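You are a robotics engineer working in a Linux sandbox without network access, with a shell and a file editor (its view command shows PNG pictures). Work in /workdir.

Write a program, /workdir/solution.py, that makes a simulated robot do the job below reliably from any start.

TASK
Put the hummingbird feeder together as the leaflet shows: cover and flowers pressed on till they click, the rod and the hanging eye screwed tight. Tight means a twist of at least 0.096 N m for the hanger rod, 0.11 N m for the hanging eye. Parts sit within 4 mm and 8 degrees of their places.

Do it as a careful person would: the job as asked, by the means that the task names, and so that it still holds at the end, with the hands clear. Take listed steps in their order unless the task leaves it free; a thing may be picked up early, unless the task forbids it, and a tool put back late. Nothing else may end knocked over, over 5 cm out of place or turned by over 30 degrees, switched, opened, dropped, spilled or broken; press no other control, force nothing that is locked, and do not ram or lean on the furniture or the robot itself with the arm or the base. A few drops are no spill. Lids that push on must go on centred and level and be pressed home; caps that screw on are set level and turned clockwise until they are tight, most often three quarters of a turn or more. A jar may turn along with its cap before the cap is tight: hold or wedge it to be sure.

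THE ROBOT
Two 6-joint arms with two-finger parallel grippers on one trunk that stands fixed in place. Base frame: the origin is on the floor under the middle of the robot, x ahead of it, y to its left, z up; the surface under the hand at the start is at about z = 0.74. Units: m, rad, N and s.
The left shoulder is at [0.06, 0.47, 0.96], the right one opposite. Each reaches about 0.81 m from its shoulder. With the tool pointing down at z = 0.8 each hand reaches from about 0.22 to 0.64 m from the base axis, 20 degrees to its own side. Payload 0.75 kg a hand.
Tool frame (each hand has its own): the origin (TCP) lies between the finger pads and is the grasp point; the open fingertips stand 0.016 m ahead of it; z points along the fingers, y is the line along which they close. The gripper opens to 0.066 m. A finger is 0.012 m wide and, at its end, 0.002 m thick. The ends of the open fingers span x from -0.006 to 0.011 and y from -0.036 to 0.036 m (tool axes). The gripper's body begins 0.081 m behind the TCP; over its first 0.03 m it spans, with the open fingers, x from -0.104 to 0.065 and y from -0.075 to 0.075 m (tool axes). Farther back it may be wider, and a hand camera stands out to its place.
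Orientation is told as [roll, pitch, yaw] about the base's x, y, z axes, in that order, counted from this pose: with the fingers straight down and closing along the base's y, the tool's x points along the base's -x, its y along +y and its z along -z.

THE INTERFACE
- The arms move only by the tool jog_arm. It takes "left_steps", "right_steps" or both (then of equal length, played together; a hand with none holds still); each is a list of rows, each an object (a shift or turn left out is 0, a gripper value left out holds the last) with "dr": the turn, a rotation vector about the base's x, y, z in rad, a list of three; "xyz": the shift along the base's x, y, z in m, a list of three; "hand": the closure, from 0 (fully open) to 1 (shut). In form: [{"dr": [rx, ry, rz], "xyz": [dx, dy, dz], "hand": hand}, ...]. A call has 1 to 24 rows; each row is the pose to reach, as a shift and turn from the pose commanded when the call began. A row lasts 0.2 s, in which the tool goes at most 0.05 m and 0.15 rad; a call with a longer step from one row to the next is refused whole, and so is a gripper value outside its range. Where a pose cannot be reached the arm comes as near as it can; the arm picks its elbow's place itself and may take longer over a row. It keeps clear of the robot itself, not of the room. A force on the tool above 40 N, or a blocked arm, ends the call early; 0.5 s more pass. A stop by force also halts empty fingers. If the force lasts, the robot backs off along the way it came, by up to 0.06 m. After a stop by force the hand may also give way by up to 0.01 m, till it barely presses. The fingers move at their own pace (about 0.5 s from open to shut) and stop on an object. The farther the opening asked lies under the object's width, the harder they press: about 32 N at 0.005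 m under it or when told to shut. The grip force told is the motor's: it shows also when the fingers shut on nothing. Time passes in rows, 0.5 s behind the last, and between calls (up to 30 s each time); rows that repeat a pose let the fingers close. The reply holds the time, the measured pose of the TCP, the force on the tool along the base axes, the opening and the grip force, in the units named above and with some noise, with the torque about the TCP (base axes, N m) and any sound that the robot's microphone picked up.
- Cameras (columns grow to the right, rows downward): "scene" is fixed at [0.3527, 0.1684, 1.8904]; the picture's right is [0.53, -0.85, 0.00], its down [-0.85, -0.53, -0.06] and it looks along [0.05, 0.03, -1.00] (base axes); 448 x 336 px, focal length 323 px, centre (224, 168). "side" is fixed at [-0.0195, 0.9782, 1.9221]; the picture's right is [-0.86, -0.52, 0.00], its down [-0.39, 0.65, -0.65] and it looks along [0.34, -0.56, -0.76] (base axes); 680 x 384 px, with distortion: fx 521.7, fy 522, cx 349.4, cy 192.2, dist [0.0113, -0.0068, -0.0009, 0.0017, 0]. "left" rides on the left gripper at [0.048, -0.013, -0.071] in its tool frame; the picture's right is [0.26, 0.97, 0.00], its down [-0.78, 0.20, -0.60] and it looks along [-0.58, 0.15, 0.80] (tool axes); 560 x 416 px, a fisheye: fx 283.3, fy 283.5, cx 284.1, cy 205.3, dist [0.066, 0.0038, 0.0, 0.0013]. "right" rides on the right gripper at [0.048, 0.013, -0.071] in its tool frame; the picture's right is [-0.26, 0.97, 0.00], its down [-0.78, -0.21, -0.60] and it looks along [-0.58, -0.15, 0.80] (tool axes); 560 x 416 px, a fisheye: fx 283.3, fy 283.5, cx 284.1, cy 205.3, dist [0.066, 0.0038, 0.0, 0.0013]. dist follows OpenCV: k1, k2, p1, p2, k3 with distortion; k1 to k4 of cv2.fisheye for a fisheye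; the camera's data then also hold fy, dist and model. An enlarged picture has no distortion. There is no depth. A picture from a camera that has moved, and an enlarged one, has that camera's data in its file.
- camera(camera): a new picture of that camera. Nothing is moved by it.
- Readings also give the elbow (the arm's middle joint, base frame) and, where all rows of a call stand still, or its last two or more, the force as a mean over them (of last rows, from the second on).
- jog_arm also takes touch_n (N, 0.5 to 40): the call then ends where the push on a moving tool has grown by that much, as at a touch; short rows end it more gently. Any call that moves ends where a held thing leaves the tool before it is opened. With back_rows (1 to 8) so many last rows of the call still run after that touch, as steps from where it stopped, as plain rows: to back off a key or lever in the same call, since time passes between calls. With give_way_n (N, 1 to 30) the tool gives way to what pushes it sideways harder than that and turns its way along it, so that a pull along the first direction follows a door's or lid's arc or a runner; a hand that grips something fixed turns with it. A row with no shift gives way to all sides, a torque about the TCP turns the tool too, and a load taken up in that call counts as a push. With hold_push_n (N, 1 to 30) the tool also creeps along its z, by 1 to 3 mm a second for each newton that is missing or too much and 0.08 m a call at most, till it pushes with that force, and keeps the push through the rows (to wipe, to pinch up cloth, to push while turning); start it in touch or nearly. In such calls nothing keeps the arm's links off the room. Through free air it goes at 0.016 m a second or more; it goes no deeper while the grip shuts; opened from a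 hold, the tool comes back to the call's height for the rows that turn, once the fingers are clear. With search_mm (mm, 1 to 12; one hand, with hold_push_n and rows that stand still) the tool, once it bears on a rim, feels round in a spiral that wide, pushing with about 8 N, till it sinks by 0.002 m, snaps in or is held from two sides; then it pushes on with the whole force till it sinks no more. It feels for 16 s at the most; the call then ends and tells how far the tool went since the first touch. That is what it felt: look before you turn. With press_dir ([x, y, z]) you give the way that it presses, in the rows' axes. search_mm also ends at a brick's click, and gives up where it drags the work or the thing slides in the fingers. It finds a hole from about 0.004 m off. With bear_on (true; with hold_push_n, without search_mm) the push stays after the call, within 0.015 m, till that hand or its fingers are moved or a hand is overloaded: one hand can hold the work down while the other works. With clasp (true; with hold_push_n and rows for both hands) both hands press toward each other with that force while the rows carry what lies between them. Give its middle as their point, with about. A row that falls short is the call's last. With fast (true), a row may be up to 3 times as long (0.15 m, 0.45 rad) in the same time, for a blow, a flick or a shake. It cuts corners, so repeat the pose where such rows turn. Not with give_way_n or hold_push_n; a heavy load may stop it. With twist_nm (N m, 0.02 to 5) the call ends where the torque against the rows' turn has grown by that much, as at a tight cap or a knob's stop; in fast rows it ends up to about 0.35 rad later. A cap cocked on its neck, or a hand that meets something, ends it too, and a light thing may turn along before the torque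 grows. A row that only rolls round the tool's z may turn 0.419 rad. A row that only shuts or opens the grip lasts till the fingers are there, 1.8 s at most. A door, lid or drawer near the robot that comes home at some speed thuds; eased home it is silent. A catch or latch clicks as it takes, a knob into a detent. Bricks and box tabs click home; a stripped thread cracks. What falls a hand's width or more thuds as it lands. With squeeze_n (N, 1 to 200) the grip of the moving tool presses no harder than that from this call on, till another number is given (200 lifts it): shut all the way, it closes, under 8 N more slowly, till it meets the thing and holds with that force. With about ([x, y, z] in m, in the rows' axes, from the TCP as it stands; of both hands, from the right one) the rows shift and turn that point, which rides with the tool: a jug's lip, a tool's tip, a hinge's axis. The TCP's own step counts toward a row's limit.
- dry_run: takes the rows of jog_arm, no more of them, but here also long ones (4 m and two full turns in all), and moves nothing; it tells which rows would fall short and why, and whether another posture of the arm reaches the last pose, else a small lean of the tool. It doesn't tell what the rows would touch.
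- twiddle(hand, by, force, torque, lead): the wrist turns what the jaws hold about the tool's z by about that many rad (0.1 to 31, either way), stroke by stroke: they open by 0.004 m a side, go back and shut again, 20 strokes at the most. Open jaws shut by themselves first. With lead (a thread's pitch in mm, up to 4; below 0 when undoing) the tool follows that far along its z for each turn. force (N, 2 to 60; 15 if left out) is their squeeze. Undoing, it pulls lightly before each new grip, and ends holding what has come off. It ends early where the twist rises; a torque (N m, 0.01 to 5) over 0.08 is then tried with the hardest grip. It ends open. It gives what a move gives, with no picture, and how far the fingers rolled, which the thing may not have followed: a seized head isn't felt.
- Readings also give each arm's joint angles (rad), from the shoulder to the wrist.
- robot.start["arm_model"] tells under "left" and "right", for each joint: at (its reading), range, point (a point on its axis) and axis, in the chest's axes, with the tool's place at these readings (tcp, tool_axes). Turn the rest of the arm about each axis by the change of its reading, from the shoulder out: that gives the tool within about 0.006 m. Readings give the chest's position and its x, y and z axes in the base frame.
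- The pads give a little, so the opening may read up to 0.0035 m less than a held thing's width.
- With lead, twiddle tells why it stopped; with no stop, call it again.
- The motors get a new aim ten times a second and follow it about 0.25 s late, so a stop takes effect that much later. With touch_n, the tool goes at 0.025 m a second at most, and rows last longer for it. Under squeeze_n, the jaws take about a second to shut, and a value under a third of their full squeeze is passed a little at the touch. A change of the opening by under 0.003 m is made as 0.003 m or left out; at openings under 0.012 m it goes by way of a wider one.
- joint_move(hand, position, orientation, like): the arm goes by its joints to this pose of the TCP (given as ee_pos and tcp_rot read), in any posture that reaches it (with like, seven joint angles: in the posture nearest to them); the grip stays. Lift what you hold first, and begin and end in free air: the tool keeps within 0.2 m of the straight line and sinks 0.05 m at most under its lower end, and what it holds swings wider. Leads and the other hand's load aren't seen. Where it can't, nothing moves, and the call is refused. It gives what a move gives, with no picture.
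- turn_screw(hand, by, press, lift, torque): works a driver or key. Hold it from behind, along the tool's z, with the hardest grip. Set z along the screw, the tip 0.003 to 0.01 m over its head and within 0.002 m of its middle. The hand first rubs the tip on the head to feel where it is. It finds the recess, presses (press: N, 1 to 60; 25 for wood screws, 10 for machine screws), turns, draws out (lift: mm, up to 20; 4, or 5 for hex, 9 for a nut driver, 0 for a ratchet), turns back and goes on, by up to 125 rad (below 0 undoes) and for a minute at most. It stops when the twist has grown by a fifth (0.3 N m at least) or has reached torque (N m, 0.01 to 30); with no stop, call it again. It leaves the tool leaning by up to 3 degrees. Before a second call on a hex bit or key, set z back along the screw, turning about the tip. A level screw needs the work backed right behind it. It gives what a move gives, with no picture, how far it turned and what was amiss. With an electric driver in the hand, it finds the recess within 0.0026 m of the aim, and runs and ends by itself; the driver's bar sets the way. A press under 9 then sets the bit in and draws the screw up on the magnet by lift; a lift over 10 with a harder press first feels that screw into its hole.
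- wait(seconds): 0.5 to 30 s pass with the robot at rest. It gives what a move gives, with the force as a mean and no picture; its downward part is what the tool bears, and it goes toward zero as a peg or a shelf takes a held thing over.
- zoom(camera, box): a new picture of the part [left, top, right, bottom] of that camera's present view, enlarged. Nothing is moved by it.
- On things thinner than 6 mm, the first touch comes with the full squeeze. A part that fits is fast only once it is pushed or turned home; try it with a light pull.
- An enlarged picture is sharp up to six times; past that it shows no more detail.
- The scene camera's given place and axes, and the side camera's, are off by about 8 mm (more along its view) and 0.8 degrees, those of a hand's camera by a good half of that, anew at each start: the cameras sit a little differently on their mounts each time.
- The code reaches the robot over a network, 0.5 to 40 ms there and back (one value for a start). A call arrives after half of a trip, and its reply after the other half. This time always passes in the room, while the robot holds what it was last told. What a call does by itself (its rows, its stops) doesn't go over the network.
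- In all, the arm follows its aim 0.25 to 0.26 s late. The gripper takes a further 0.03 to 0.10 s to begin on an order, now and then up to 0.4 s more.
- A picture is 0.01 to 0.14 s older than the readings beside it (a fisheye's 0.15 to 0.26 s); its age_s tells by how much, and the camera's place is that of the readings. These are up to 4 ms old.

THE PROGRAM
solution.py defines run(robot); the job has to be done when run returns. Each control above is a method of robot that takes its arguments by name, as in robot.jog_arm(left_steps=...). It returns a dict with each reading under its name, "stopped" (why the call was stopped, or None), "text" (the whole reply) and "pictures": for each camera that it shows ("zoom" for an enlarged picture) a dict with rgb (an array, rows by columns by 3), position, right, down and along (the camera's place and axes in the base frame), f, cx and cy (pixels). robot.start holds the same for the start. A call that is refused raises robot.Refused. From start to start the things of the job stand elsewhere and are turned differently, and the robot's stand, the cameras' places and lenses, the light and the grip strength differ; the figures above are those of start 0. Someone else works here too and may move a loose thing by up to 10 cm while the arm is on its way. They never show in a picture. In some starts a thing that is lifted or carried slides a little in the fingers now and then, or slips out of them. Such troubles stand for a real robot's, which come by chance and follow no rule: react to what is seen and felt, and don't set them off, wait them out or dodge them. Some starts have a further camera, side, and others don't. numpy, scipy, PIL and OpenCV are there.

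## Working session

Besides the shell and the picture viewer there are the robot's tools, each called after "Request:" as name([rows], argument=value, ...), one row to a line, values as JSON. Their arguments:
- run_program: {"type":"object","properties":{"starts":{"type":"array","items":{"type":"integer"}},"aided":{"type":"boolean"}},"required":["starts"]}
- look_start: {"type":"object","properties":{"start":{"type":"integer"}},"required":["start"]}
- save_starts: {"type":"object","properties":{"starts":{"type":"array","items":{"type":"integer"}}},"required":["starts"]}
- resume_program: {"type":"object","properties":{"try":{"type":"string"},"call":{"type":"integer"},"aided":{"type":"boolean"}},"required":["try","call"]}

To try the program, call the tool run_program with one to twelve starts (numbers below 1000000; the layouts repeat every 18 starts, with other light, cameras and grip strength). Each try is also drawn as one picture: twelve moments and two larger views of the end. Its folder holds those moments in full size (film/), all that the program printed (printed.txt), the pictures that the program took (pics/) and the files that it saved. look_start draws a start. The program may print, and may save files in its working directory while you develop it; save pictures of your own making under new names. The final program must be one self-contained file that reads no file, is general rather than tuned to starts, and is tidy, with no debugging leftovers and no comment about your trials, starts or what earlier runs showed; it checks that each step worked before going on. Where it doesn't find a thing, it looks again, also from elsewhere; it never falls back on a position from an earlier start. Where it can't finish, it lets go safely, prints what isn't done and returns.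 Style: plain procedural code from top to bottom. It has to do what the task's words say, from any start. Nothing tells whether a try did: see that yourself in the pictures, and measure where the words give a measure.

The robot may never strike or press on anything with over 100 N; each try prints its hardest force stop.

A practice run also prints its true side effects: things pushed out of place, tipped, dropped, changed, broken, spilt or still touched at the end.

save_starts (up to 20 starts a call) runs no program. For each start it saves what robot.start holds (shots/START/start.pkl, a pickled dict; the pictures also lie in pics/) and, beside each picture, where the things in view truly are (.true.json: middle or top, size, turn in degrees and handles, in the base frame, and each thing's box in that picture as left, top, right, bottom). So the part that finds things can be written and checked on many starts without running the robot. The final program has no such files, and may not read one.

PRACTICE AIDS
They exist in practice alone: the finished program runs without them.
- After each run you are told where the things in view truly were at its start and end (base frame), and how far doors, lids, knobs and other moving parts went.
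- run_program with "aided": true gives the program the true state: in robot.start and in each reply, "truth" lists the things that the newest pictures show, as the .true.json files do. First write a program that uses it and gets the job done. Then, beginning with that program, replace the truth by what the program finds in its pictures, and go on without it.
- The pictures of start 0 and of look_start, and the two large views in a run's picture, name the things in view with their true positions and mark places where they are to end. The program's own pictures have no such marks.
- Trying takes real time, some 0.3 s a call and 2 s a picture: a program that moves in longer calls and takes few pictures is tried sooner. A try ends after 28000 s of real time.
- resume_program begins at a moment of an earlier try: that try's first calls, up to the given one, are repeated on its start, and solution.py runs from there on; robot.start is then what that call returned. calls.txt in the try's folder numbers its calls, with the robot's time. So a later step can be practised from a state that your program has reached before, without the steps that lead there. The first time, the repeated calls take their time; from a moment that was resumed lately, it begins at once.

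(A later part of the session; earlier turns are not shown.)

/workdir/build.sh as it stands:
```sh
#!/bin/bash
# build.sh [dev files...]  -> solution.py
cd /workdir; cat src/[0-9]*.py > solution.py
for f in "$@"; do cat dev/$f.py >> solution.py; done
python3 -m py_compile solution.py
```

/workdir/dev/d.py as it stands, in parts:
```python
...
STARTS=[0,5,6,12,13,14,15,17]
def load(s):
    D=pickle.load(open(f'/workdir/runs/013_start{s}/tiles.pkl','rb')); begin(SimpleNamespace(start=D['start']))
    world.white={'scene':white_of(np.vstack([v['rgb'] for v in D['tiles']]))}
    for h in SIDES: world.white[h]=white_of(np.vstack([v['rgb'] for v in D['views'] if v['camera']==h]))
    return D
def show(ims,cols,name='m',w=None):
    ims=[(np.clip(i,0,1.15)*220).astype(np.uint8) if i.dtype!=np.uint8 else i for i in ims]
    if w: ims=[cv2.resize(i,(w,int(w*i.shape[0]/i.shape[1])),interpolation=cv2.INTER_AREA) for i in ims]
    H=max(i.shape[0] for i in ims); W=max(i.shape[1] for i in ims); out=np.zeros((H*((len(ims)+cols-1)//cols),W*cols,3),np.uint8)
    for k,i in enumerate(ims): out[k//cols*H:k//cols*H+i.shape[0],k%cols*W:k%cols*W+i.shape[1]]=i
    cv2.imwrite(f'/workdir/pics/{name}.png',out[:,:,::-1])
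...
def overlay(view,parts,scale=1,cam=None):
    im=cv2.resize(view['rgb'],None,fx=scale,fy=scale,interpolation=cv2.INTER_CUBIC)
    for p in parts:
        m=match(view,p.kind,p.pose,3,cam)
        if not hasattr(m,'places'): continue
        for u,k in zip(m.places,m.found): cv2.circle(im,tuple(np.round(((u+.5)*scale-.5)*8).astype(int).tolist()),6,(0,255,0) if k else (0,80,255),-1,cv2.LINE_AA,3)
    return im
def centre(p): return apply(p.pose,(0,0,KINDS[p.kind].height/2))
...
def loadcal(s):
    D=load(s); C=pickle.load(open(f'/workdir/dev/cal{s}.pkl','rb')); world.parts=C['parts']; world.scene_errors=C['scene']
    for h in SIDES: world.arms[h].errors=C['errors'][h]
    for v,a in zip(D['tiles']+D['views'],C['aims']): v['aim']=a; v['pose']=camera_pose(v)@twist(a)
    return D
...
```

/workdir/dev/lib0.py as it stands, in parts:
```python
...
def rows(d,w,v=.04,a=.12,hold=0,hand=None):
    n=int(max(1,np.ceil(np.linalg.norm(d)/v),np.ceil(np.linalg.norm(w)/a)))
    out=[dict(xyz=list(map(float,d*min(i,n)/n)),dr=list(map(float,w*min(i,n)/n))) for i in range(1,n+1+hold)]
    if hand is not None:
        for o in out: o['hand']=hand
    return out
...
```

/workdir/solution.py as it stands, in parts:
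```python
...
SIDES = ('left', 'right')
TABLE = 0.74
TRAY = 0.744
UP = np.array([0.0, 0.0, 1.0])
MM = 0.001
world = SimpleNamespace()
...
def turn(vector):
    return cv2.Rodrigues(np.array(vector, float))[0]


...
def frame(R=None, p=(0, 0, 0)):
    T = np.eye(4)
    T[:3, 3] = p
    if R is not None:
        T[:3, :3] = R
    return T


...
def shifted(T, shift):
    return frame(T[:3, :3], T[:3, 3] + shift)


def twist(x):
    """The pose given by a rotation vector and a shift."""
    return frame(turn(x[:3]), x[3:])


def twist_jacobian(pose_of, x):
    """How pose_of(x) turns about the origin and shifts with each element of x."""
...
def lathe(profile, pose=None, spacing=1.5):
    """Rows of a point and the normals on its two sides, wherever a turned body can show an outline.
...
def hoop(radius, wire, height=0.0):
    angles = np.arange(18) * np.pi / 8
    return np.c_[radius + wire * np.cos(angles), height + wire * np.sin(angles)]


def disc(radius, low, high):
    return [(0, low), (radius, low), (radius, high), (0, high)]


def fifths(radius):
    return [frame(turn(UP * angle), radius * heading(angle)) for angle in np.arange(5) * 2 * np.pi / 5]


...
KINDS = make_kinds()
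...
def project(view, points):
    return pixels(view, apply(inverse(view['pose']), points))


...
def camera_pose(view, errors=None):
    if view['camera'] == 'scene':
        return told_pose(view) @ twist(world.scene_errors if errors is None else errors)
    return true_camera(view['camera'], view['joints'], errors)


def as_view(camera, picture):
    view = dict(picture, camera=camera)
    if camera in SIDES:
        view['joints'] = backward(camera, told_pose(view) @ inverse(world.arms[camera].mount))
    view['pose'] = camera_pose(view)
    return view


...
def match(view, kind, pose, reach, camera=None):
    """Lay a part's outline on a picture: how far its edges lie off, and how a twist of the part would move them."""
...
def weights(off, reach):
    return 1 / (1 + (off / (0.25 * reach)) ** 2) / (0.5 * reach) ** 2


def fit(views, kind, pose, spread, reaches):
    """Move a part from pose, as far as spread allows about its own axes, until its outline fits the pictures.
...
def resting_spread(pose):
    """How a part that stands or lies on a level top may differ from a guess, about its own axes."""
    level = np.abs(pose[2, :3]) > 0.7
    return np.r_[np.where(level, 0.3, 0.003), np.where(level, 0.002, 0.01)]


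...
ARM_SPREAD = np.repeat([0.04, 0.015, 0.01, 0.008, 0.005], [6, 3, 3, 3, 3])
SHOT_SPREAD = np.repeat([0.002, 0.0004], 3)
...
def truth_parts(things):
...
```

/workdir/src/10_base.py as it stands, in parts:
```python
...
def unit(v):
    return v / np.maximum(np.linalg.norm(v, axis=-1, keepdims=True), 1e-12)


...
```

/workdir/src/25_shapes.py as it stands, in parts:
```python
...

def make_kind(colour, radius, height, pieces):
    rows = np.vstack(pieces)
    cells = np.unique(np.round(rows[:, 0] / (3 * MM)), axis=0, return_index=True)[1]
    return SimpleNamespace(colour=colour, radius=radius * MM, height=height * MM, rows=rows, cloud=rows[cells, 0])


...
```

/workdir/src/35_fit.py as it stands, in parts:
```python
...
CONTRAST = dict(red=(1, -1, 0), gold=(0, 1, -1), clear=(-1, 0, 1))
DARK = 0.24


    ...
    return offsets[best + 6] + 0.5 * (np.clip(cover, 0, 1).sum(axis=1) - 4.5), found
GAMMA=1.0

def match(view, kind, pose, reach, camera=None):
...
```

```bash
cd /workdir/dev; cat >> d.py <<'E'
import ana0
def closeups():
    D=loadcal(0); out=[]
    for run in ('004_start0','011_start0'):
        for p in ana0.load('/workdir/runs/'+run)[1]:
            if p['kind']!='zoom': continue
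            v=as_view(p['cam'],{k:p[k] for k in ('rgb','position','right','down','along','f','cx','cy')})
            part=min(world.parts,key=lambda q:np.linalg.norm(project(v,centre(q))-280)/50+np.linalg.norm(centre(q)-v['pose'][:3,3])/.05)
            out.append((v,part,p['file']))
    return out
E
cat > t4.py <<'E'
from d import *
import solution
solution.GAMMA=2.2; ims=[]; rows=[]
for v,p,f in closeups():
    if p.kind not in sys.argv[1:]: continue
    T,sc=fit([v],p.kind,p.pose,resting_spread(p.pose),(20,12,8,5,3,3,2)); print(f[-25:],p.kind,round(sc,2),1000*(T-p.pose)[:3,3],v['f'])
    ims.append(overlay(v,[SimpleNamespace(kind=p.kind,pose=T)])); rows.append((p.kind,match(v,p.kind,T,3)))
show(ims[:9],3)
E
python3 t4.py flower ring eye
```

```text
_start0/pics/018_zoom.png ring 0.15 [ 1.4233 -0.1524 -0.0015] 413.4
_start0/pics/050_zoom.png eye 0.21 [0.0838 0.8904 0.5012] 1034.2
_start0/pics/056_zoom.png flower 0.22 [-1.152   0.2133  2.0756] 1202.9
_start0/pics/062_zoom.png flower 0.27 [-0.8089  0.6409  2.9884] 1211.1
_start0/pics/029_zoom.png ring 0.25 [-1.2499 -0.5793  1.9604] 448.1
_start0/pics/033_zoom.png ring 0.32 [-1.1396 -1.9059  0.2955] 447.8
_start0/pics/038_zoom.png ring 0.31 [-1.6256 -1.1465  0.115 ] 448.3
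_start0/pics/055_zoom.png eye 0.2 [-0.3441  0.6355 -0.8472] 1289.5
_start0/pics/061_zoom.png eye 0.06 [-1.2992  1.2536 -0.1612] 1285.6
_start0/pics/067_zoom.png eye 0.28 [ 0.8145  1.6444 -2.738 ] 1257.2
_start0/pics/073_zoom.png flower 0.14 [-3.0734 -0.6701  1.0346] 1588.7
_start0/pics/079_zoom.png flower 0.16 [-2.2199  1.594   0.5067] 1594.7
_start0/pics/085_zoom.png flower 0.09 [ 0.2245 -1.7474  2.2343] 1539.8
```

View /workdir/pics/m.png

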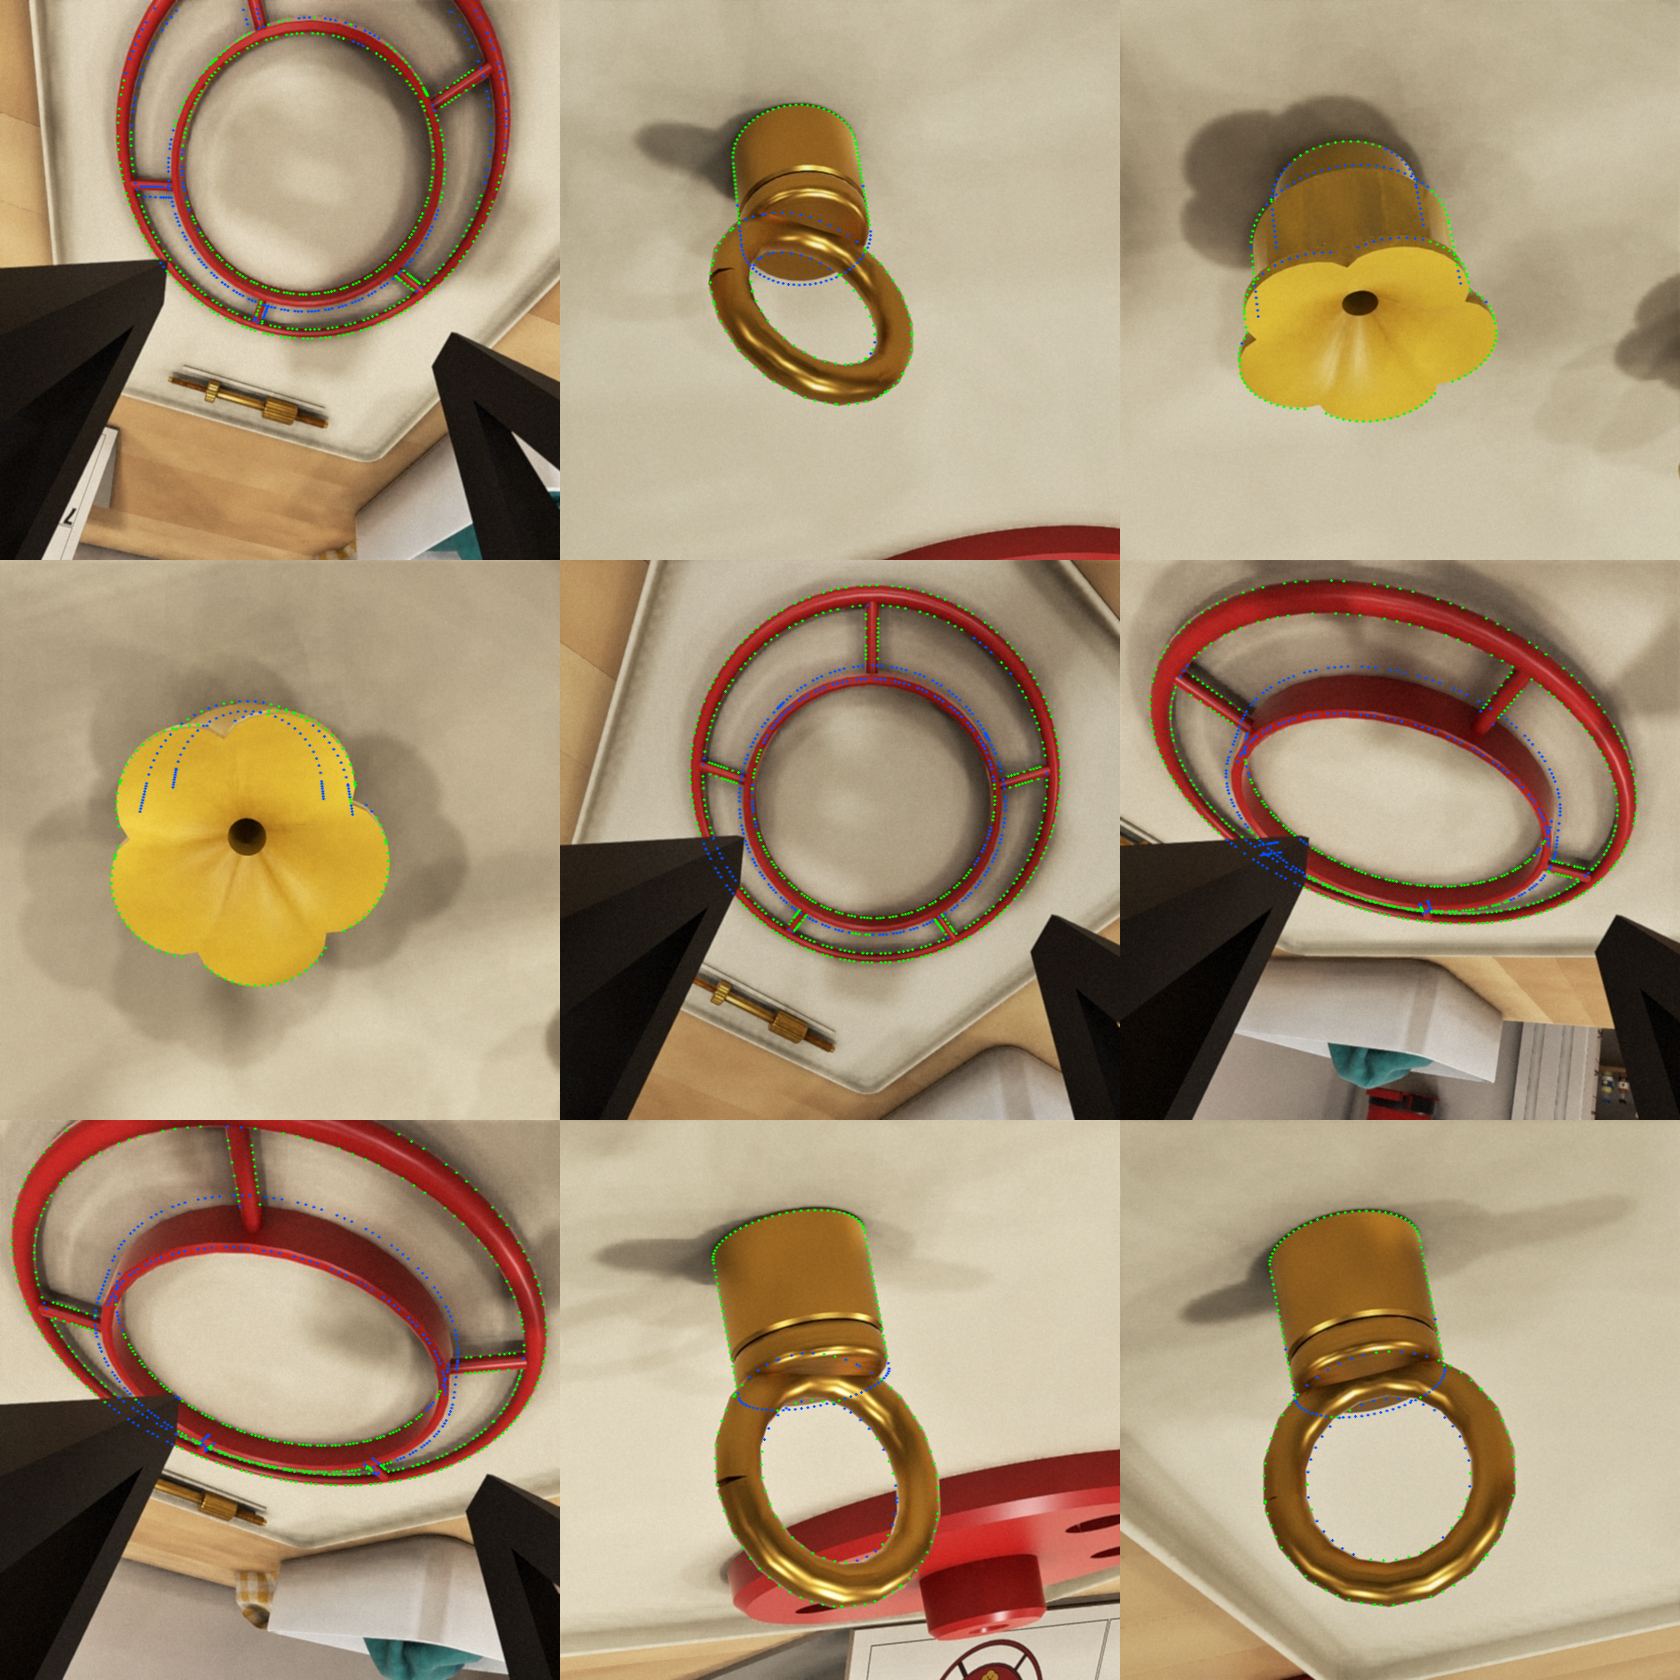

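```bash
cd /workdir/dev; cat > shapefit.py <<'E'
from d import *
import solution, json, os
from scipy.spatial import cKDTree
solution.GAMMA=float(sys.argv[1])
lying=frame(turn([0,np.pi/2,0]))
def petals(g):
    P=np.vstack([lathe(disc(7.7,g['pz'],g['H']),None,.8).copy() for _ in [0]]); out=[]
    P[:,0,:2]*=g['rp']/7.7
    keep=P[:,0,0]/g['rp']*1000>.48
    for pose in fifths(g['Rp']):
        Q=P[keep]@pose[:3,:3].T; Q[:,0]+=pose[:3,3]*MM; out.append(Q)
    return np.vstack(out)
B=dict(
 bowl=(dict(rb=62,z1=9,z2=10,R=66,z3=12,r=62,H=34),lambda g:[lathe([(0,0),(g['rb'],0),(g['rb'],g['z1']),(g['R'],g['z2']),(g['R'],g['z3']),(g['r'],g['z3']),(g['r'],g['H']),(0,g['H'])])]),
 ring=(dict(ro=65.5,ri=62.7,H=14,R=91.2,w=2.9,z=7.5,s=2.5,z0=0.),lambda g:[lathe([(64,g['z0']),(g['ro'],g['z0']),(g['ro'],g['H']),(g['ri'],g['H']),(g['ri'],g['z0']),(64,g['z0'])]),lathe(hoop(g['R'],g['w'],g['z']),None,3),*[lathe([(g['s'],70),(g['s'],86)],shifted(p@lying,g['z']*UP)) for p in fifths(0)]]),
 cover=(dict(R=66,z1=8,r=63,h=11,rh=8.2,t=7.5,Rh=44,hub=16,H=27),lambda g:[lathe([(63,0),(g['R'],0),(g['R'],g['z1']),(g['r'],g['h']),(g['hub'],g['h']),(g['hub'],g['H']-1.5),(g['hub']-1.5,g['H']),(0,g['H'])]),*[lathe([(12,g['h']),(g['rh'],g['h']),(g['rh'],g['t']),(12,g['t'])],p) for p in fifths(g['Rh'])]]),
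 flower=(dict(r0=7.1,rs=8.1,zs=7.3,rb=10.85,rt=10.85,rp=7.7,Rp=6.3,pz=19.6,H=21),lambda g:[lathe([(0,0),(g['r0'],0),(g['rs'],1),(g['rs'],g['zs']),(g['rb'],g['zs']),(g['rt'],16.5)],None,.8),petals(g)]),
 rod=(dict(r0=2.2,t1=3.8,z1=29,k=9,z2=55.5,s=4,z3=96.5,c=9,z4=104.5,t2=3,L=135),lambda g:[lathe([(0,0),(g['r0'],0),(g['t1'],4),(g['t1'],g['z1']),(g['k'],g['z1']),(g['k'],g['z2']),(g['s'],g['z2']),(g['s'],g['z3']),(g['c'],g['z3']),(g['c'],g['z4']),(g['t2'],g['z4']),(g['t2'],g['L']-3),(1.7,g['L']),(0,g['L'])])]),
 moat=(dict(r0=24.3,R=25,Rt=25,H=21,r1=24.3),lambda g:[lathe([(0,0),(g['r0'],0),(g['R'],.7),(g['Rt'],g['H']-.7),(g['r1'],g['H']),(22,g['H'])])]),
 eye=(dict(r=9,h=16,R=12.4,w=2.45,z=27.5),lambda g:[lathe([(0,0),(g['r'],0),(g['r'],g['h'])],None,.8),lathe(hoop(g['R'],g['w']),shifted(lying,g['z']*UP))]))
G=json.load(open('shape.json')) if os.path.exists('shape.json') else {}
G={k:{n:G.get(k,{}).get(n,v) for n,v in B[k][0].items()} for k in B}
def install():
    der={}
    for k in B:
        rows=np.vstack(B[k][1](G[k])); KINDS[k].rows=rows; d=[]
        for n in G[k]:
            r2=np.vstack(B[k][1](dict(G[k],**{n:G[k][n]+1e-6})))
            if r2.shape!=rows.shape: r2=2*rows-np.vstack(B[k][1](dict(G[k],**{n:G[k][n]-1e-6})))
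            d.append((r2[:,0]-rows[:,0])/1e-6)
        der[k]=(cKDTree(rows[:,0]),np.stack(d,-1))
    return der
names=[(k,n) for k in G for n in G[k]]
data=[]
for s in STARTS:
    D=loadcal(s); views=D['views']; T=truth_parts(D['truth']); parts=[]
    for p in world.parts:
        c=[t for t in T if t.kind==p.kind]
        if c and not (s==5 and p.kind=='bowl'):
            p.true=centre(min(c,key=lambda t:np.linalg.norm(centre(t)-centre(p)))); parts.append(p)
            if p.kind!='rod': p.true[2]=(TABLE if p.true[2]-KINDS[p.kind].height/2<.742 else TRAY)+KINDS[p.kind].height/2
    if s==0:
        for v,p,f in closeups():
            T,sc=fit([v],p.kind,p.pose,[.003,.003,.01,.003,.003,.002],(20,12,8,5,3)); v['aim']=np.r_[0,0,0,v['pose'][:3,:3].T@(p.pose-T)[:3,3]]; v['only']=p; views.append(v)
        W=loadcal(0)
    data.append(SimpleNamespace(s=s,arms=world.arms,white=world.white,views=views,parts=parts))
if __name__=='__main__':
  for it in range(8):
    der=install(); Hs=np.eye(len(names))/1.**2; bs=np.zeros(len(names)); rows=[]
    for d in data:
        world.arms,world.white=d.arms,d.white; n0=36+6*len(d.parts)+6*len(d.views); H=np.zeros((n0+len(names),)*2); b=np.zeros(len(H))
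        x=np.r_[d.arms['left'].errors,d.arms['right'].errors,np.zeros(6*len(d.parts)),np.concatenate([v['aim'] for v in d.views])]
        sp=np.r_[ARM_SPREAD,ARM_SPREAD,np.concatenate([resting_spread(p.pose)*([10,10,1,1,1,1] if p.kind=='flower' and d.s==14 else 1) for p in d.parts]),np.tile(SHOT_SPREAD,len(d.views))]
        H[:n0,:n0]+=np.diag(sp**-2); b[:n0]-=x/sp**2
        for k,p in enumerate(d.parts):
            J=np.c_[-np.cross(np.eye(3),[0,0,KINDS[p.kind].height/2]).T*-1,np.eye(3)]; J=p.pose[:3,:3]@J; w=np.array([.0004,.0004,.0002 if p.kind!='rod' else .0005])**-2; c=36+6*k+np.arange(6)
            H[np.ix_(c,c)]+=J.T*w@J; b[c]+=J.T*w@(p.true-centre(p))
        for n,v in enumerate(d.views):
            own=np.r_[np.arange(18)+(0 if v['camera']=='left' else 18),36+6*len(d.parts)+6*n+np.arange(6)]
            f=lambda y:camera_pose(v,y[:-6])@twist(y[-6:]); cam,mv=f(x[own]),twist_jacobian(f,x[own])
            for k,p in enumerate(d.parts):
                m=match(v,p.kind,p.pose,3 if it>1 or p.kind!='bowl' else 8,cam)
                if len(m.off)<max(10,m.absent): continue
                rows.append((p.kind,m))
                dd=der[p.kind][1][der[p.kind][0].query(m.local)[1]]; Js=np.einsum('nj,njk->nk',m.normal,dd)*m.scale[:,None]
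                J=np.c_[m.effect@np.c_[-mv,twist_jacobian(lambda y:p.pose@twist(y),np.zeros(6))],Js]; w=weights(m.off,3 if it<4 else 2)*(.5 if p.kind!='bowl' else .05)
                c=np.r_[own,36+6*k+np.arange(6),[n0+i for i,q in enumerate(names) if q[0]==p.kind]]
                H[np.ix_(c,c)]+=J.T*w@J; b[c]+=J.T*w@m.off
        d.A=np.linalg.solve(H[:n0,:n0],np.c_[H[:n0,n0:],b[:n0]]); Hs+=H[n0:,n0:]-H[n0:,:n0]@d.A[:,:-1]; bs+=b[n0:]-H[n0:,:n0]@d.A[:,-1]; d.x=x
    ds=np.linalg.solve(Hs,bs)
    for (k,n),v in zip(names,ds): G[k][n]+=float(v)
    for d in data:
        x=d.x+d.A[:,-1]-d.A[:,:-1]@ds; d.arms['left'].errors,d.arms['right'].errors=x[:18],x[18:36]
        for k,p in enumerate(d.parts): p.pose=p.pose@twist(x[36+6*k:42+6*k])
        for n,v in enumerate(d.views): v['aim']=x[36+6*len(d.parts)+6*n:][:6]
  for k in G:
    o=np.concatenate([m.off for q,m in rows if q==k]); print(k,' '.join(f'{n}={v:.2f}' for n,v in G[k].items()),'| med %.2f mad %.2f'%(np.median(o),np.median(np.abs(o))))
  A=np.array([v['aim'] for d in data for v in d.views]); print(np.degrees(A[:,:3].std(0)),1000*A[:,3:].std(0))
  print('cam t',[np.round(1000*d.arms[h].errors[15:],1).tolist() for d in data[:4] for h in SIDES])
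  json.dump(G,open('shape.json','w'))
  d=data[0]; world.arms,world.white=d.arms,d.white; ims=[]
  pickle.dump([(d.s,{h:d.arms[h].errors for h in SIDES},d.parts) for d in data],open('truecal.pkl','wb'))
  for v in d.views:
    if 'only' in v and v['only'].kind in sys.argv[2:]: ims.append(overlay(v,[p for p in d.parts if p.kind==v['only'].kind],1,camera_pose(v)@twist(v['aim'])))
  show(ims[:9],3)
E
time python3 shapefit.py 1 bowl; time python3 shapefit.py 2.2 bowl ring
```

```text
Traceback (most recent call last):
  File "/workdir/dev/shapefit.py", line 49, in <module>
    der=install(); Hs=np.eye(len(names))/1.**2; bs=np.zeros(len(names)); rows=[]
  File "/workdir/dev/shapefit.py", line 29, in install
    if r2.shape!=rows.shape: r2=2*rows-np.vstack(B[k][1](dict(G[k],**{n:G[k][n]-1e-6})))
                                ~~~~~~^~~~~~~~~~~~~~~~~~~~~~~~~~~~~~~~~~~~~~~~~~~~~~~~~~
ValueError: operands could not be broadcast together with shapes (2172,3,3) (2257,3,3) 

real	0m1.420s
user	0m1.442s
sys	0m0.180s
Traceback (most recent call last):
  File "/workdir/dev/shapefit.py", line 49, in <module>
    der=install(); Hs=np.eye(len(names))/1.**2; bs=np.zeros(len(names)); rows=[]
  File "/workdir/dev/shapefit.py", line 29, in install
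    if r2.shape!=rows.shape: r2=2*rows-np.vstack(B[k][1](dict(G[k],**{n:G[k][n]-1e-6})))
                                ~~~~~~^~~~~~~~~~~~~~~~~~~~~~~~~~~~~~~~~~~~~~~~~~~~~~~~~~
ValueError: operands could not be broadcast together with shapes (2172,3,3) (2257,3,3) 

real	0m1.455s
user	0m1.487s
sys	0m0.172s
```

View /workdir/pics/m.png

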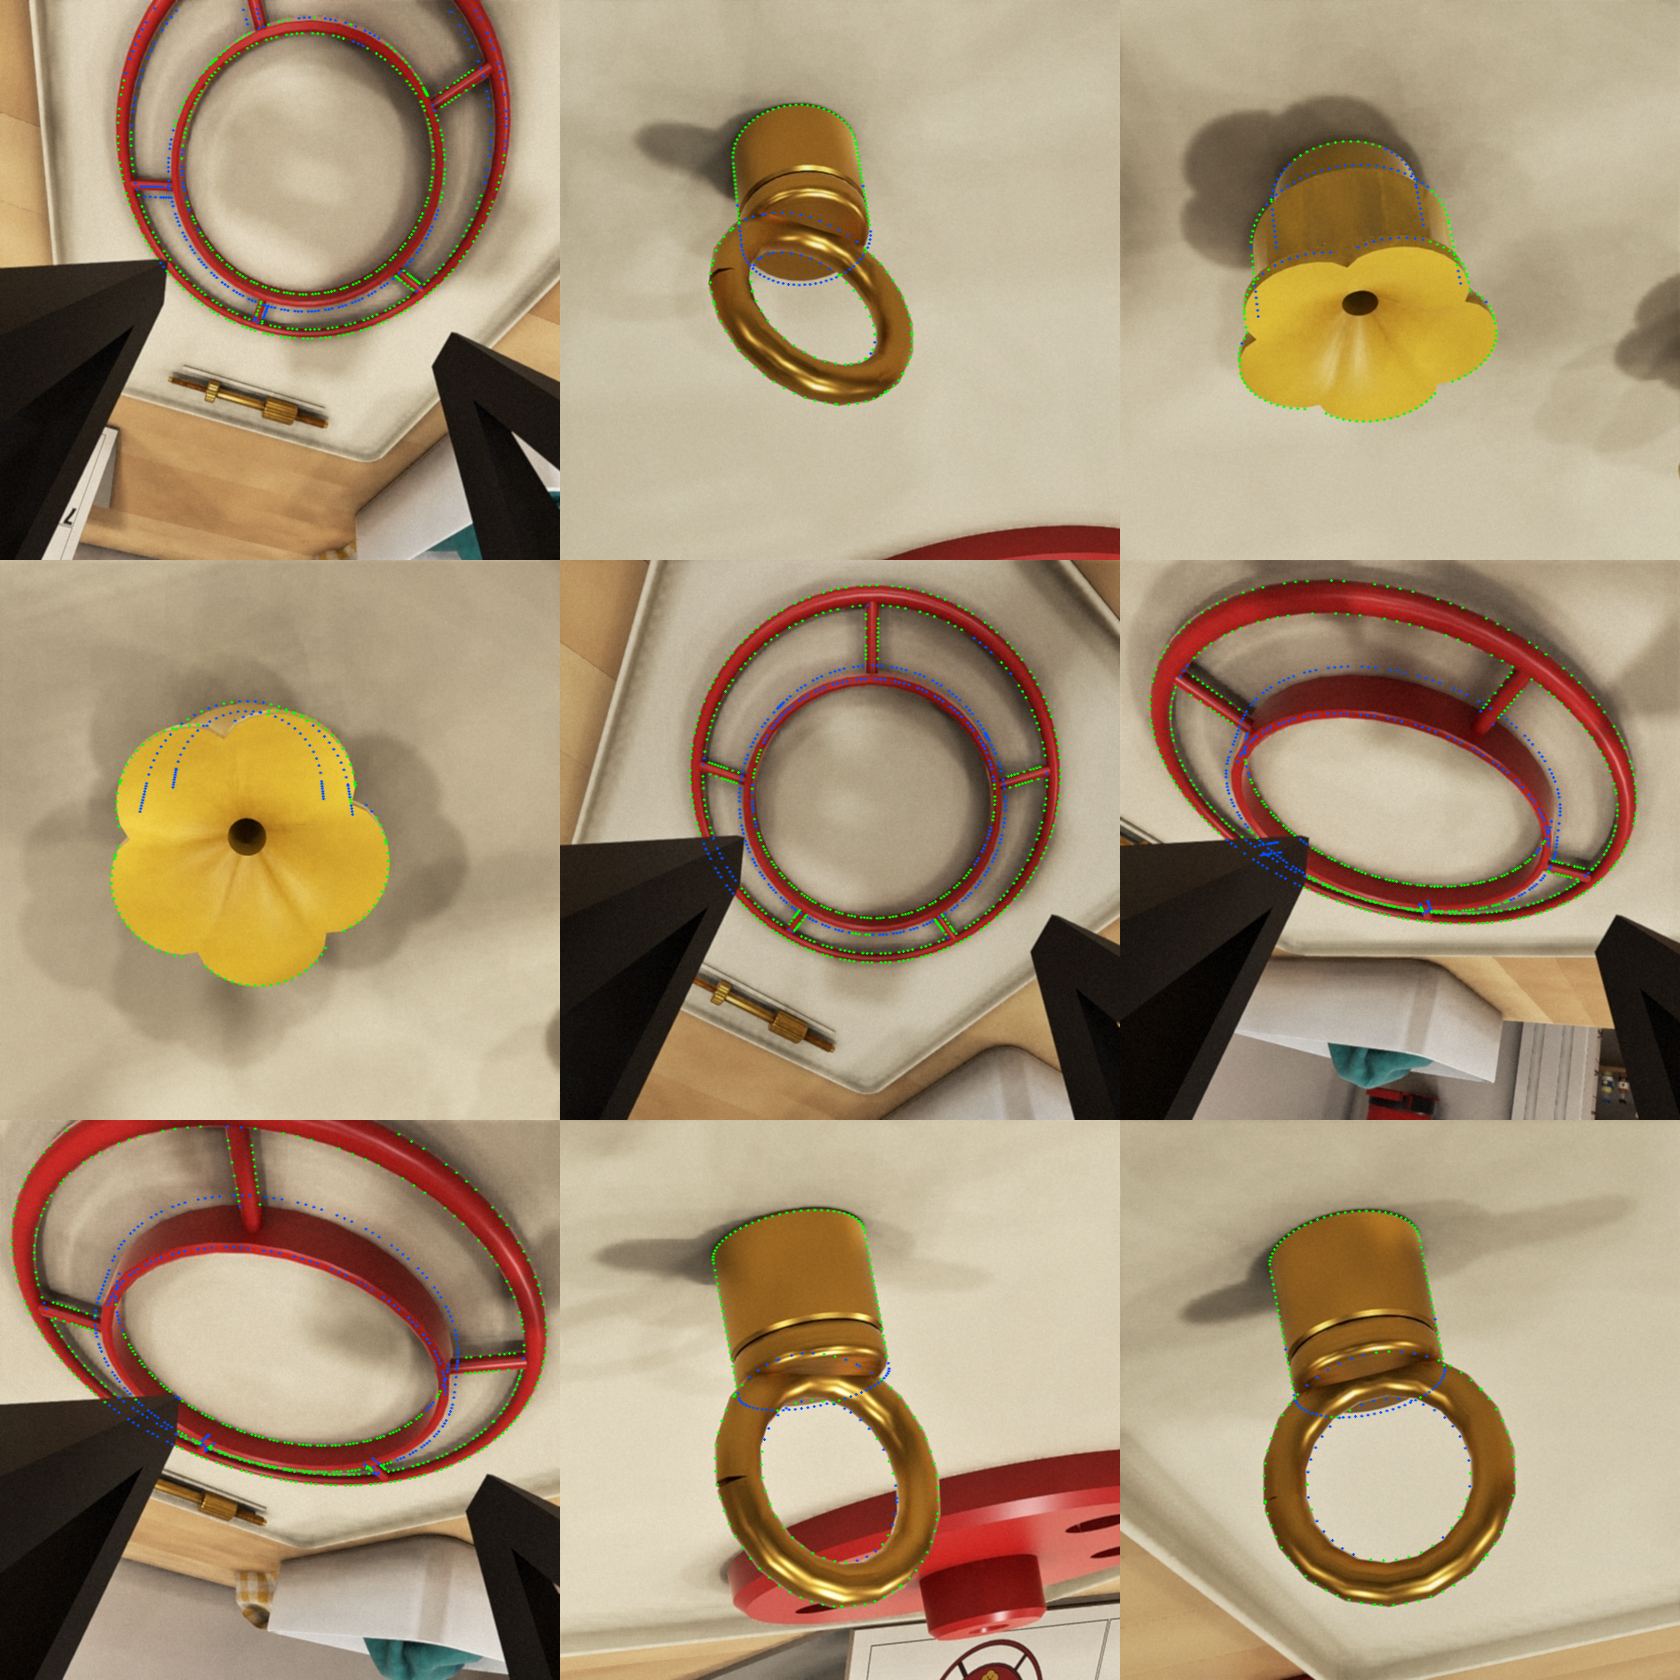

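```bash
cd /workdir/dev; sed -i 's/G.get(k,{}).get(n,v) for n,v in B\[k\]\[0\].items()/G.get(k,{}).get(n,v+np.random.rand()*.01) for n,v in B[k][0].items()/' shapefit.py; time python3 shapefit.py 1 bowl; time python3 shapefit.py 2.2 bowl ring
```

```text
bowl rb=60.23 z1=9.00 z2=10.49 R=65.84 z3=12.41 r=61.28 H=33.70 | med 0.12 mad 0.61
ring ro=66.37 ri=62.89 H=12.62 R=91.89 w=2.87 z=6.81 s=2.54 z0=0.66 | med -0.02 mad 0.26
cover R=65.50 z1=7.16 r=62.47 h=10.58 rh=8.25 t=8.08 Rh=43.84 hub=15.73 H=26.23 | med -0.02 mad 0.19
flower r0=7.59 rs=8.18 zs=6.44 rb=10.12 rt=11.67 rp=7.38 Rp=6.54 pz=18.74 H=20.30 | med -0.01 mad 0.34
rod r0=2.02 t1=3.67 z1=31.13 k=8.87 z2=55.11 s=3.73 z3=97.02 c=8.47 z4=103.66 t2=2.58 L=134.97 | med 0.03 mad 0.46
moat r0=21.97 R=24.24 Rt=24.72 H=20.75 r1=23.36 | med -0.12 mad 0.32
eye r=8.68 h=16.00 R=12.18 w=2.40 z=27.08 | med -0.07 mad 0.36
[0.0744 0.0652 0.0675] [0.1961 0.2263 0.2389]
cam t [[-7.6, 2.3, 2.8], [1.0, 1.8, 5.4], [-2.6, -3.1, 1.3], [-0.2, 0.2, 0.2], [-2.4, 0.9, 1.3], [-0.3, 1.1, -0.2], [-0.2, 1.3, 0.8], [1.9, -2.6, -4.0]]
bowl rb=58.69 z1=8.99 z2=10.50 R=65.75 z3=12.80 r=61.31 H=33.78 | med 0.07 mad 0.62
ring ro=66.41 ri=62.87 H=13.08 R=92.00 w=2.83 z=7.21 s=2.41 z0=0.31 | med 0.01 mad 0.28
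cover R=65.74 z1=7.74 r=62.89 h=10.96 rh=8.37 t=9.41 Rh=43.91 hub=16.10 H=26.70 | med -0.01 mad 0.17
flower r0=7.51 rs=8.08 zs=4.81 rb=9.51 rt=11.77 rp=7.47 Rp=6.54 pz=19.55 H=20.78 | med -0.00 mad 0.33
rod r0=2.05 t1=3.79 z1=31.23 k=8.99 z2=55.02 s=3.79 z3=97.19 c=8.72 z4=103.57 t2=2.73 L=135.38 | med 0.06 mad 0.49
moat r0=22.88 R=24.29 Rt=24.97 H=21.16 r1=23.76 | med -0.06 mad 0.27
eye r=8.82 h=16.00 R=12.29 w=2.48 z=27.15 | med 0.03 mad 0.35
[0.0729 0.0652 0.0684] [0.1981 0.2266 0.212 ]
cam t [[-7.6, 2.4, 2.8], [1.0, 2.0, 4.7], [-2.7, -3.0, 1.1], [-0.2, 0.1, 0.3], [-2.4, 1.1, 1.3], [-0.3, 1.1, -0.1], [-0.0, 1.5, 0.7], [1.8, -2.5, -3.9]]
real	0m18.557s
user	0m24.790s
sys	0m0.568s

real	0m19.259s
user	0m25.537s
sys	0m0.512s
```

```bash
cd /workdir/src; python3 - <<'E'
s=open('25_shapes.py').read()
a=s.index('def make_kind(')
s=s[:a]+'''def make_kind(colour, radius, height, pieces, solid=None):
    """rows: where outlines can show; discs: slices through the solid rows, which hide outlines; cloud: for keeping clear."""
    rows = np.vstack(pieces)
    cells = np.unique(np.round(rows[:, 0] / (3 * MM)), axis=0, return_index=True)[1]
    return SimpleNamespace(colour=colour, radius=radius * MM, height=height * MM, rows=rows, cloud=rows[cells, 0],
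                           discs=np.reshape(solid if solid is not None else [], (-1, 4)) * MM)


def slices(profile, middle=(0, 0)):
    """Level discs (x, y, z, radius) through a solid turned body."""
    profile = np.array(profile, float)
    points = np.vstack([np.linspace(a, b, int(abs(b[1] - a[1]) / 1.5) + 2) for a, b in zip(profile, profile[1:])])
    return [(*middle[:2], height, radius) for radius, height in np.unique(points, axis=0)]


def make_kinds():
    lying = frame(turn([0, np.pi / 2, 0]))
    bowl = [(0, 0), (61, 0), (61, 10), (65.8, 10.5), (65.8, 12.5), (61.5, 12.5), (61.5, 34), (0, 34)]
    stem = [(0, 0), (7.4, 0), (8.1, 1), (8.1, 7.3), (10.85, 7.3), (10.85, 16.5)]
    petal = disc(7.45, 19.6, 20.9)
    petals = np.vstack([lathe(petal, pose, 0.8) for pose in fifths(6.55)])
    rod = [(0, 0), (2.1, 0), (3.8, 4), (3.8, 30.5), (9, 30.5), (9, 55), (3.9, 55), (3.9, 97), (8.8, 97), (8.8, 104),
           (2.8, 104), (2.8, 132), (1.7, 135.2), (0, 135.2)]
    moat = [(0, 0), (23, 0), (24.3, 0.7), (25, 20.4), (24, 21.1), (0, 21.1)]
    return dict(
        bowl=make_kind('clear', 66, 34, [lathe(bowl)], slices(bowl)),
        ring=make_kind('red', 95, 14, [
            lathe([(64, 0.3), (66.4, 0.3), (66.4, 13.2), (62.9, 13.2), (62.9, 0.3), (64, 0.3)]),
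            lathe(hoop(92, 2.85, 7.2), None, 3),
            *[lathe([(2.4, 70), (2.4, 86)], shifted(pose @ lying, 7.2 * UP)) for pose in fifths(0)]]),
        cover=make_kind('red', 66, 27, [
            lathe([(63, 0), (65.8, 0), (65.8, 7.8), (62.9, 11), (16, 11), (16, 25.3), (14.5, 26.8), (0, 26.8)]),
            *[lathe([(12, 11), (8.35, 11), (8.35, 9), (12, 9)], pose) for pose in fifths(44)]]),
        flower=make_kind('gold', 14, 21, [lathe(stem, None, 0.8), petals],
                         sum([slices(petal, pose[:3, 3]) for pose in fifths(6.55)], slices(stem))),
        rod=make_kind('gold', 9, 135, [lathe(rod)], slices(rod)),
        moat=make_kind('red', 25, 24, [lathe(moat), lathe(disc(7, 20, 24))], slices(moat)),
        eye=make_kind('gold', 15, 42, [lathe(disc(8.85, 0, 16), None, 0.8),
                                       lathe(hoop(12.3, 2.5), shifted(lying, 27.15 * UP))], slices(disc(8.85, 0, 16))))


KINDS = make_kinds()


def outline(kind, eye, most):
    """Points of the outline seen from eye, and their outward normals, in the part's axes."""
    rows, discs = KINDS[kind].rows, KINDS[kind].discs
    facing = np.einsum('nkj,nj->nk', rows[:, 1:], eye - rows[:, 0])
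    found = np.flatnonzero(facing[:, 0] * facing[:, 1] < 0)
    points = rows[found, 0]
    normals = unit(np.einsum('nkj,nk->nj', rows[found, 1:], np.abs(facing[found, ::-1])))
    rays = points + 0.15 * MM * normals - eye
    crossing = eye[:2] + rays[:, None, :2] * ((discs[:, 2] - eye[2]) / rays[:, 2:])[:, :, None]
    free = np.flatnonzero(np.all(np.linalg.norm(crossing - discs[:, :2], axis=2) > discs[:, 3], axis=1))
    free = free[np.linspace(0, len(free) - 1, min(most, len(free))).astype(int)]
    return points[free], normals[free]

'''
open('25_shapes.py','w').write(s)
s=open('35_fit.py').read()
s=s.replace("GAMMA=1.0\n","\n").replace("DARK = 0.24","DARK = 0.24\nGAMMA = 2.2")
open('35_fit.py','w').write(s)
s=open('../dev/shapefit.py').read()
s=s.replace("KINDS[k].rows=rows;","KINDS[k].rows=rows; KINDS[k].discs=DISCS(k,G[k]);")
s=s.replace("def install():","""def DISCS(k,g):
    if k=='flower': d=sum([slices(disc(g['rp'],g['pz'],g['H']),p[:3,3]) for p in fifths(g['Rp'])],slices([(0,0),(g['r0'],0),(g['rs'],1),(g['rs'],g['zs']),(g['rb'],g['zs']),(g['rt'],16.5)]))
    elif k=='bowl': d=slices([(0,0),(g['rb'],0),(g['rb'],g['z1']),(g['R'],g['z2']),(g['R'],g['z3']),(g['r'],g['z3']),(g['r'],g['H']),(0,g['H'])])
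    elif k=='eye': d=slices(disc(g['r'],0,16))
    elif k=='moat': d=slices([(0,0),(g['r0'],0),(g['R'],.7),(g['Rt'],g['H']-.7),(g['r1'],g['H'])])
    else: d=[]
    return np.reshape(d,(-1,4))*MM
def install():""")
s=s.replace("if 'only' in v and v['only'].kind in sys.argv[2:]: ims","if 'only' in v and v['only'].kind in sys.argv[2:] and len(ims)<9: ims").replace("show(ims[:9],3)","show(ims[:9],4,w=450)")
open('../dev/shapefit.py','w').write(s)
import json; G=json.load(open('../dev/shape.json')); del G['flower']; json.dump(G,open('../dev/shape.json','w'))
E
../build.sh tail; cd ../dev; python3 shapefit.py 2.2 >/dev/null 2>&1; python3 shapefit.py 2.2 bowl flower
```

```text
bowl rb=53.70 z1=8.99 z2=11.93 R=66.07 z3=12.21 r=61.32 H=34.06 | med 0.04 mad 0.40
ring ro=66.40 ri=62.87 H=13.67 R=91.99 w=2.83 z=7.78 s=2.41 z0=0.87 | med 0.01 mad 0.28
cover R=65.74 z1=7.78 r=62.86 h=11.00 rh=8.37 t=9.39 Rh=43.91 hub=15.87 H=26.86 | med -0.02 mad 0.18
flower r0=7.02 rs=7.34 zs=7.39 rb=10.10 rt=10.86 rp=7.39 Rp=6.64 pz=20.43 H=21.24 | med -0.00 mad 0.20
rod r0=2.03 t1=3.79 z1=31.24 k=9.00 z2=55.02 s=3.79 z3=97.22 c=8.73 z4=103.57 t2=2.74 L=135.43 | med 0.07 mad 0.49
moat r0=23.21 R=24.47 Rt=24.91 H=21.07 r1=23.60 | med -0.08 mad 0.27
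eye r=8.80 h=16.00 R=12.28 w=2.48 z=27.26 | med -0.00 mad 0.31
[0.0738 0.0688 0.0743] [0.2011 0.2336 0.2296]
cam t [[-7.6, 2.5, 2.7], [1.0, 2.1, 4.9], [-2.8, -3.0, 1.2], [-0.2, 0.2, 0.2], [-2.3, 1.0, 1.4], [-0.3, 1.1, -0.1], [-0.1, 1.5, 0.8], [1.8, -2.5, -3.9]]
```

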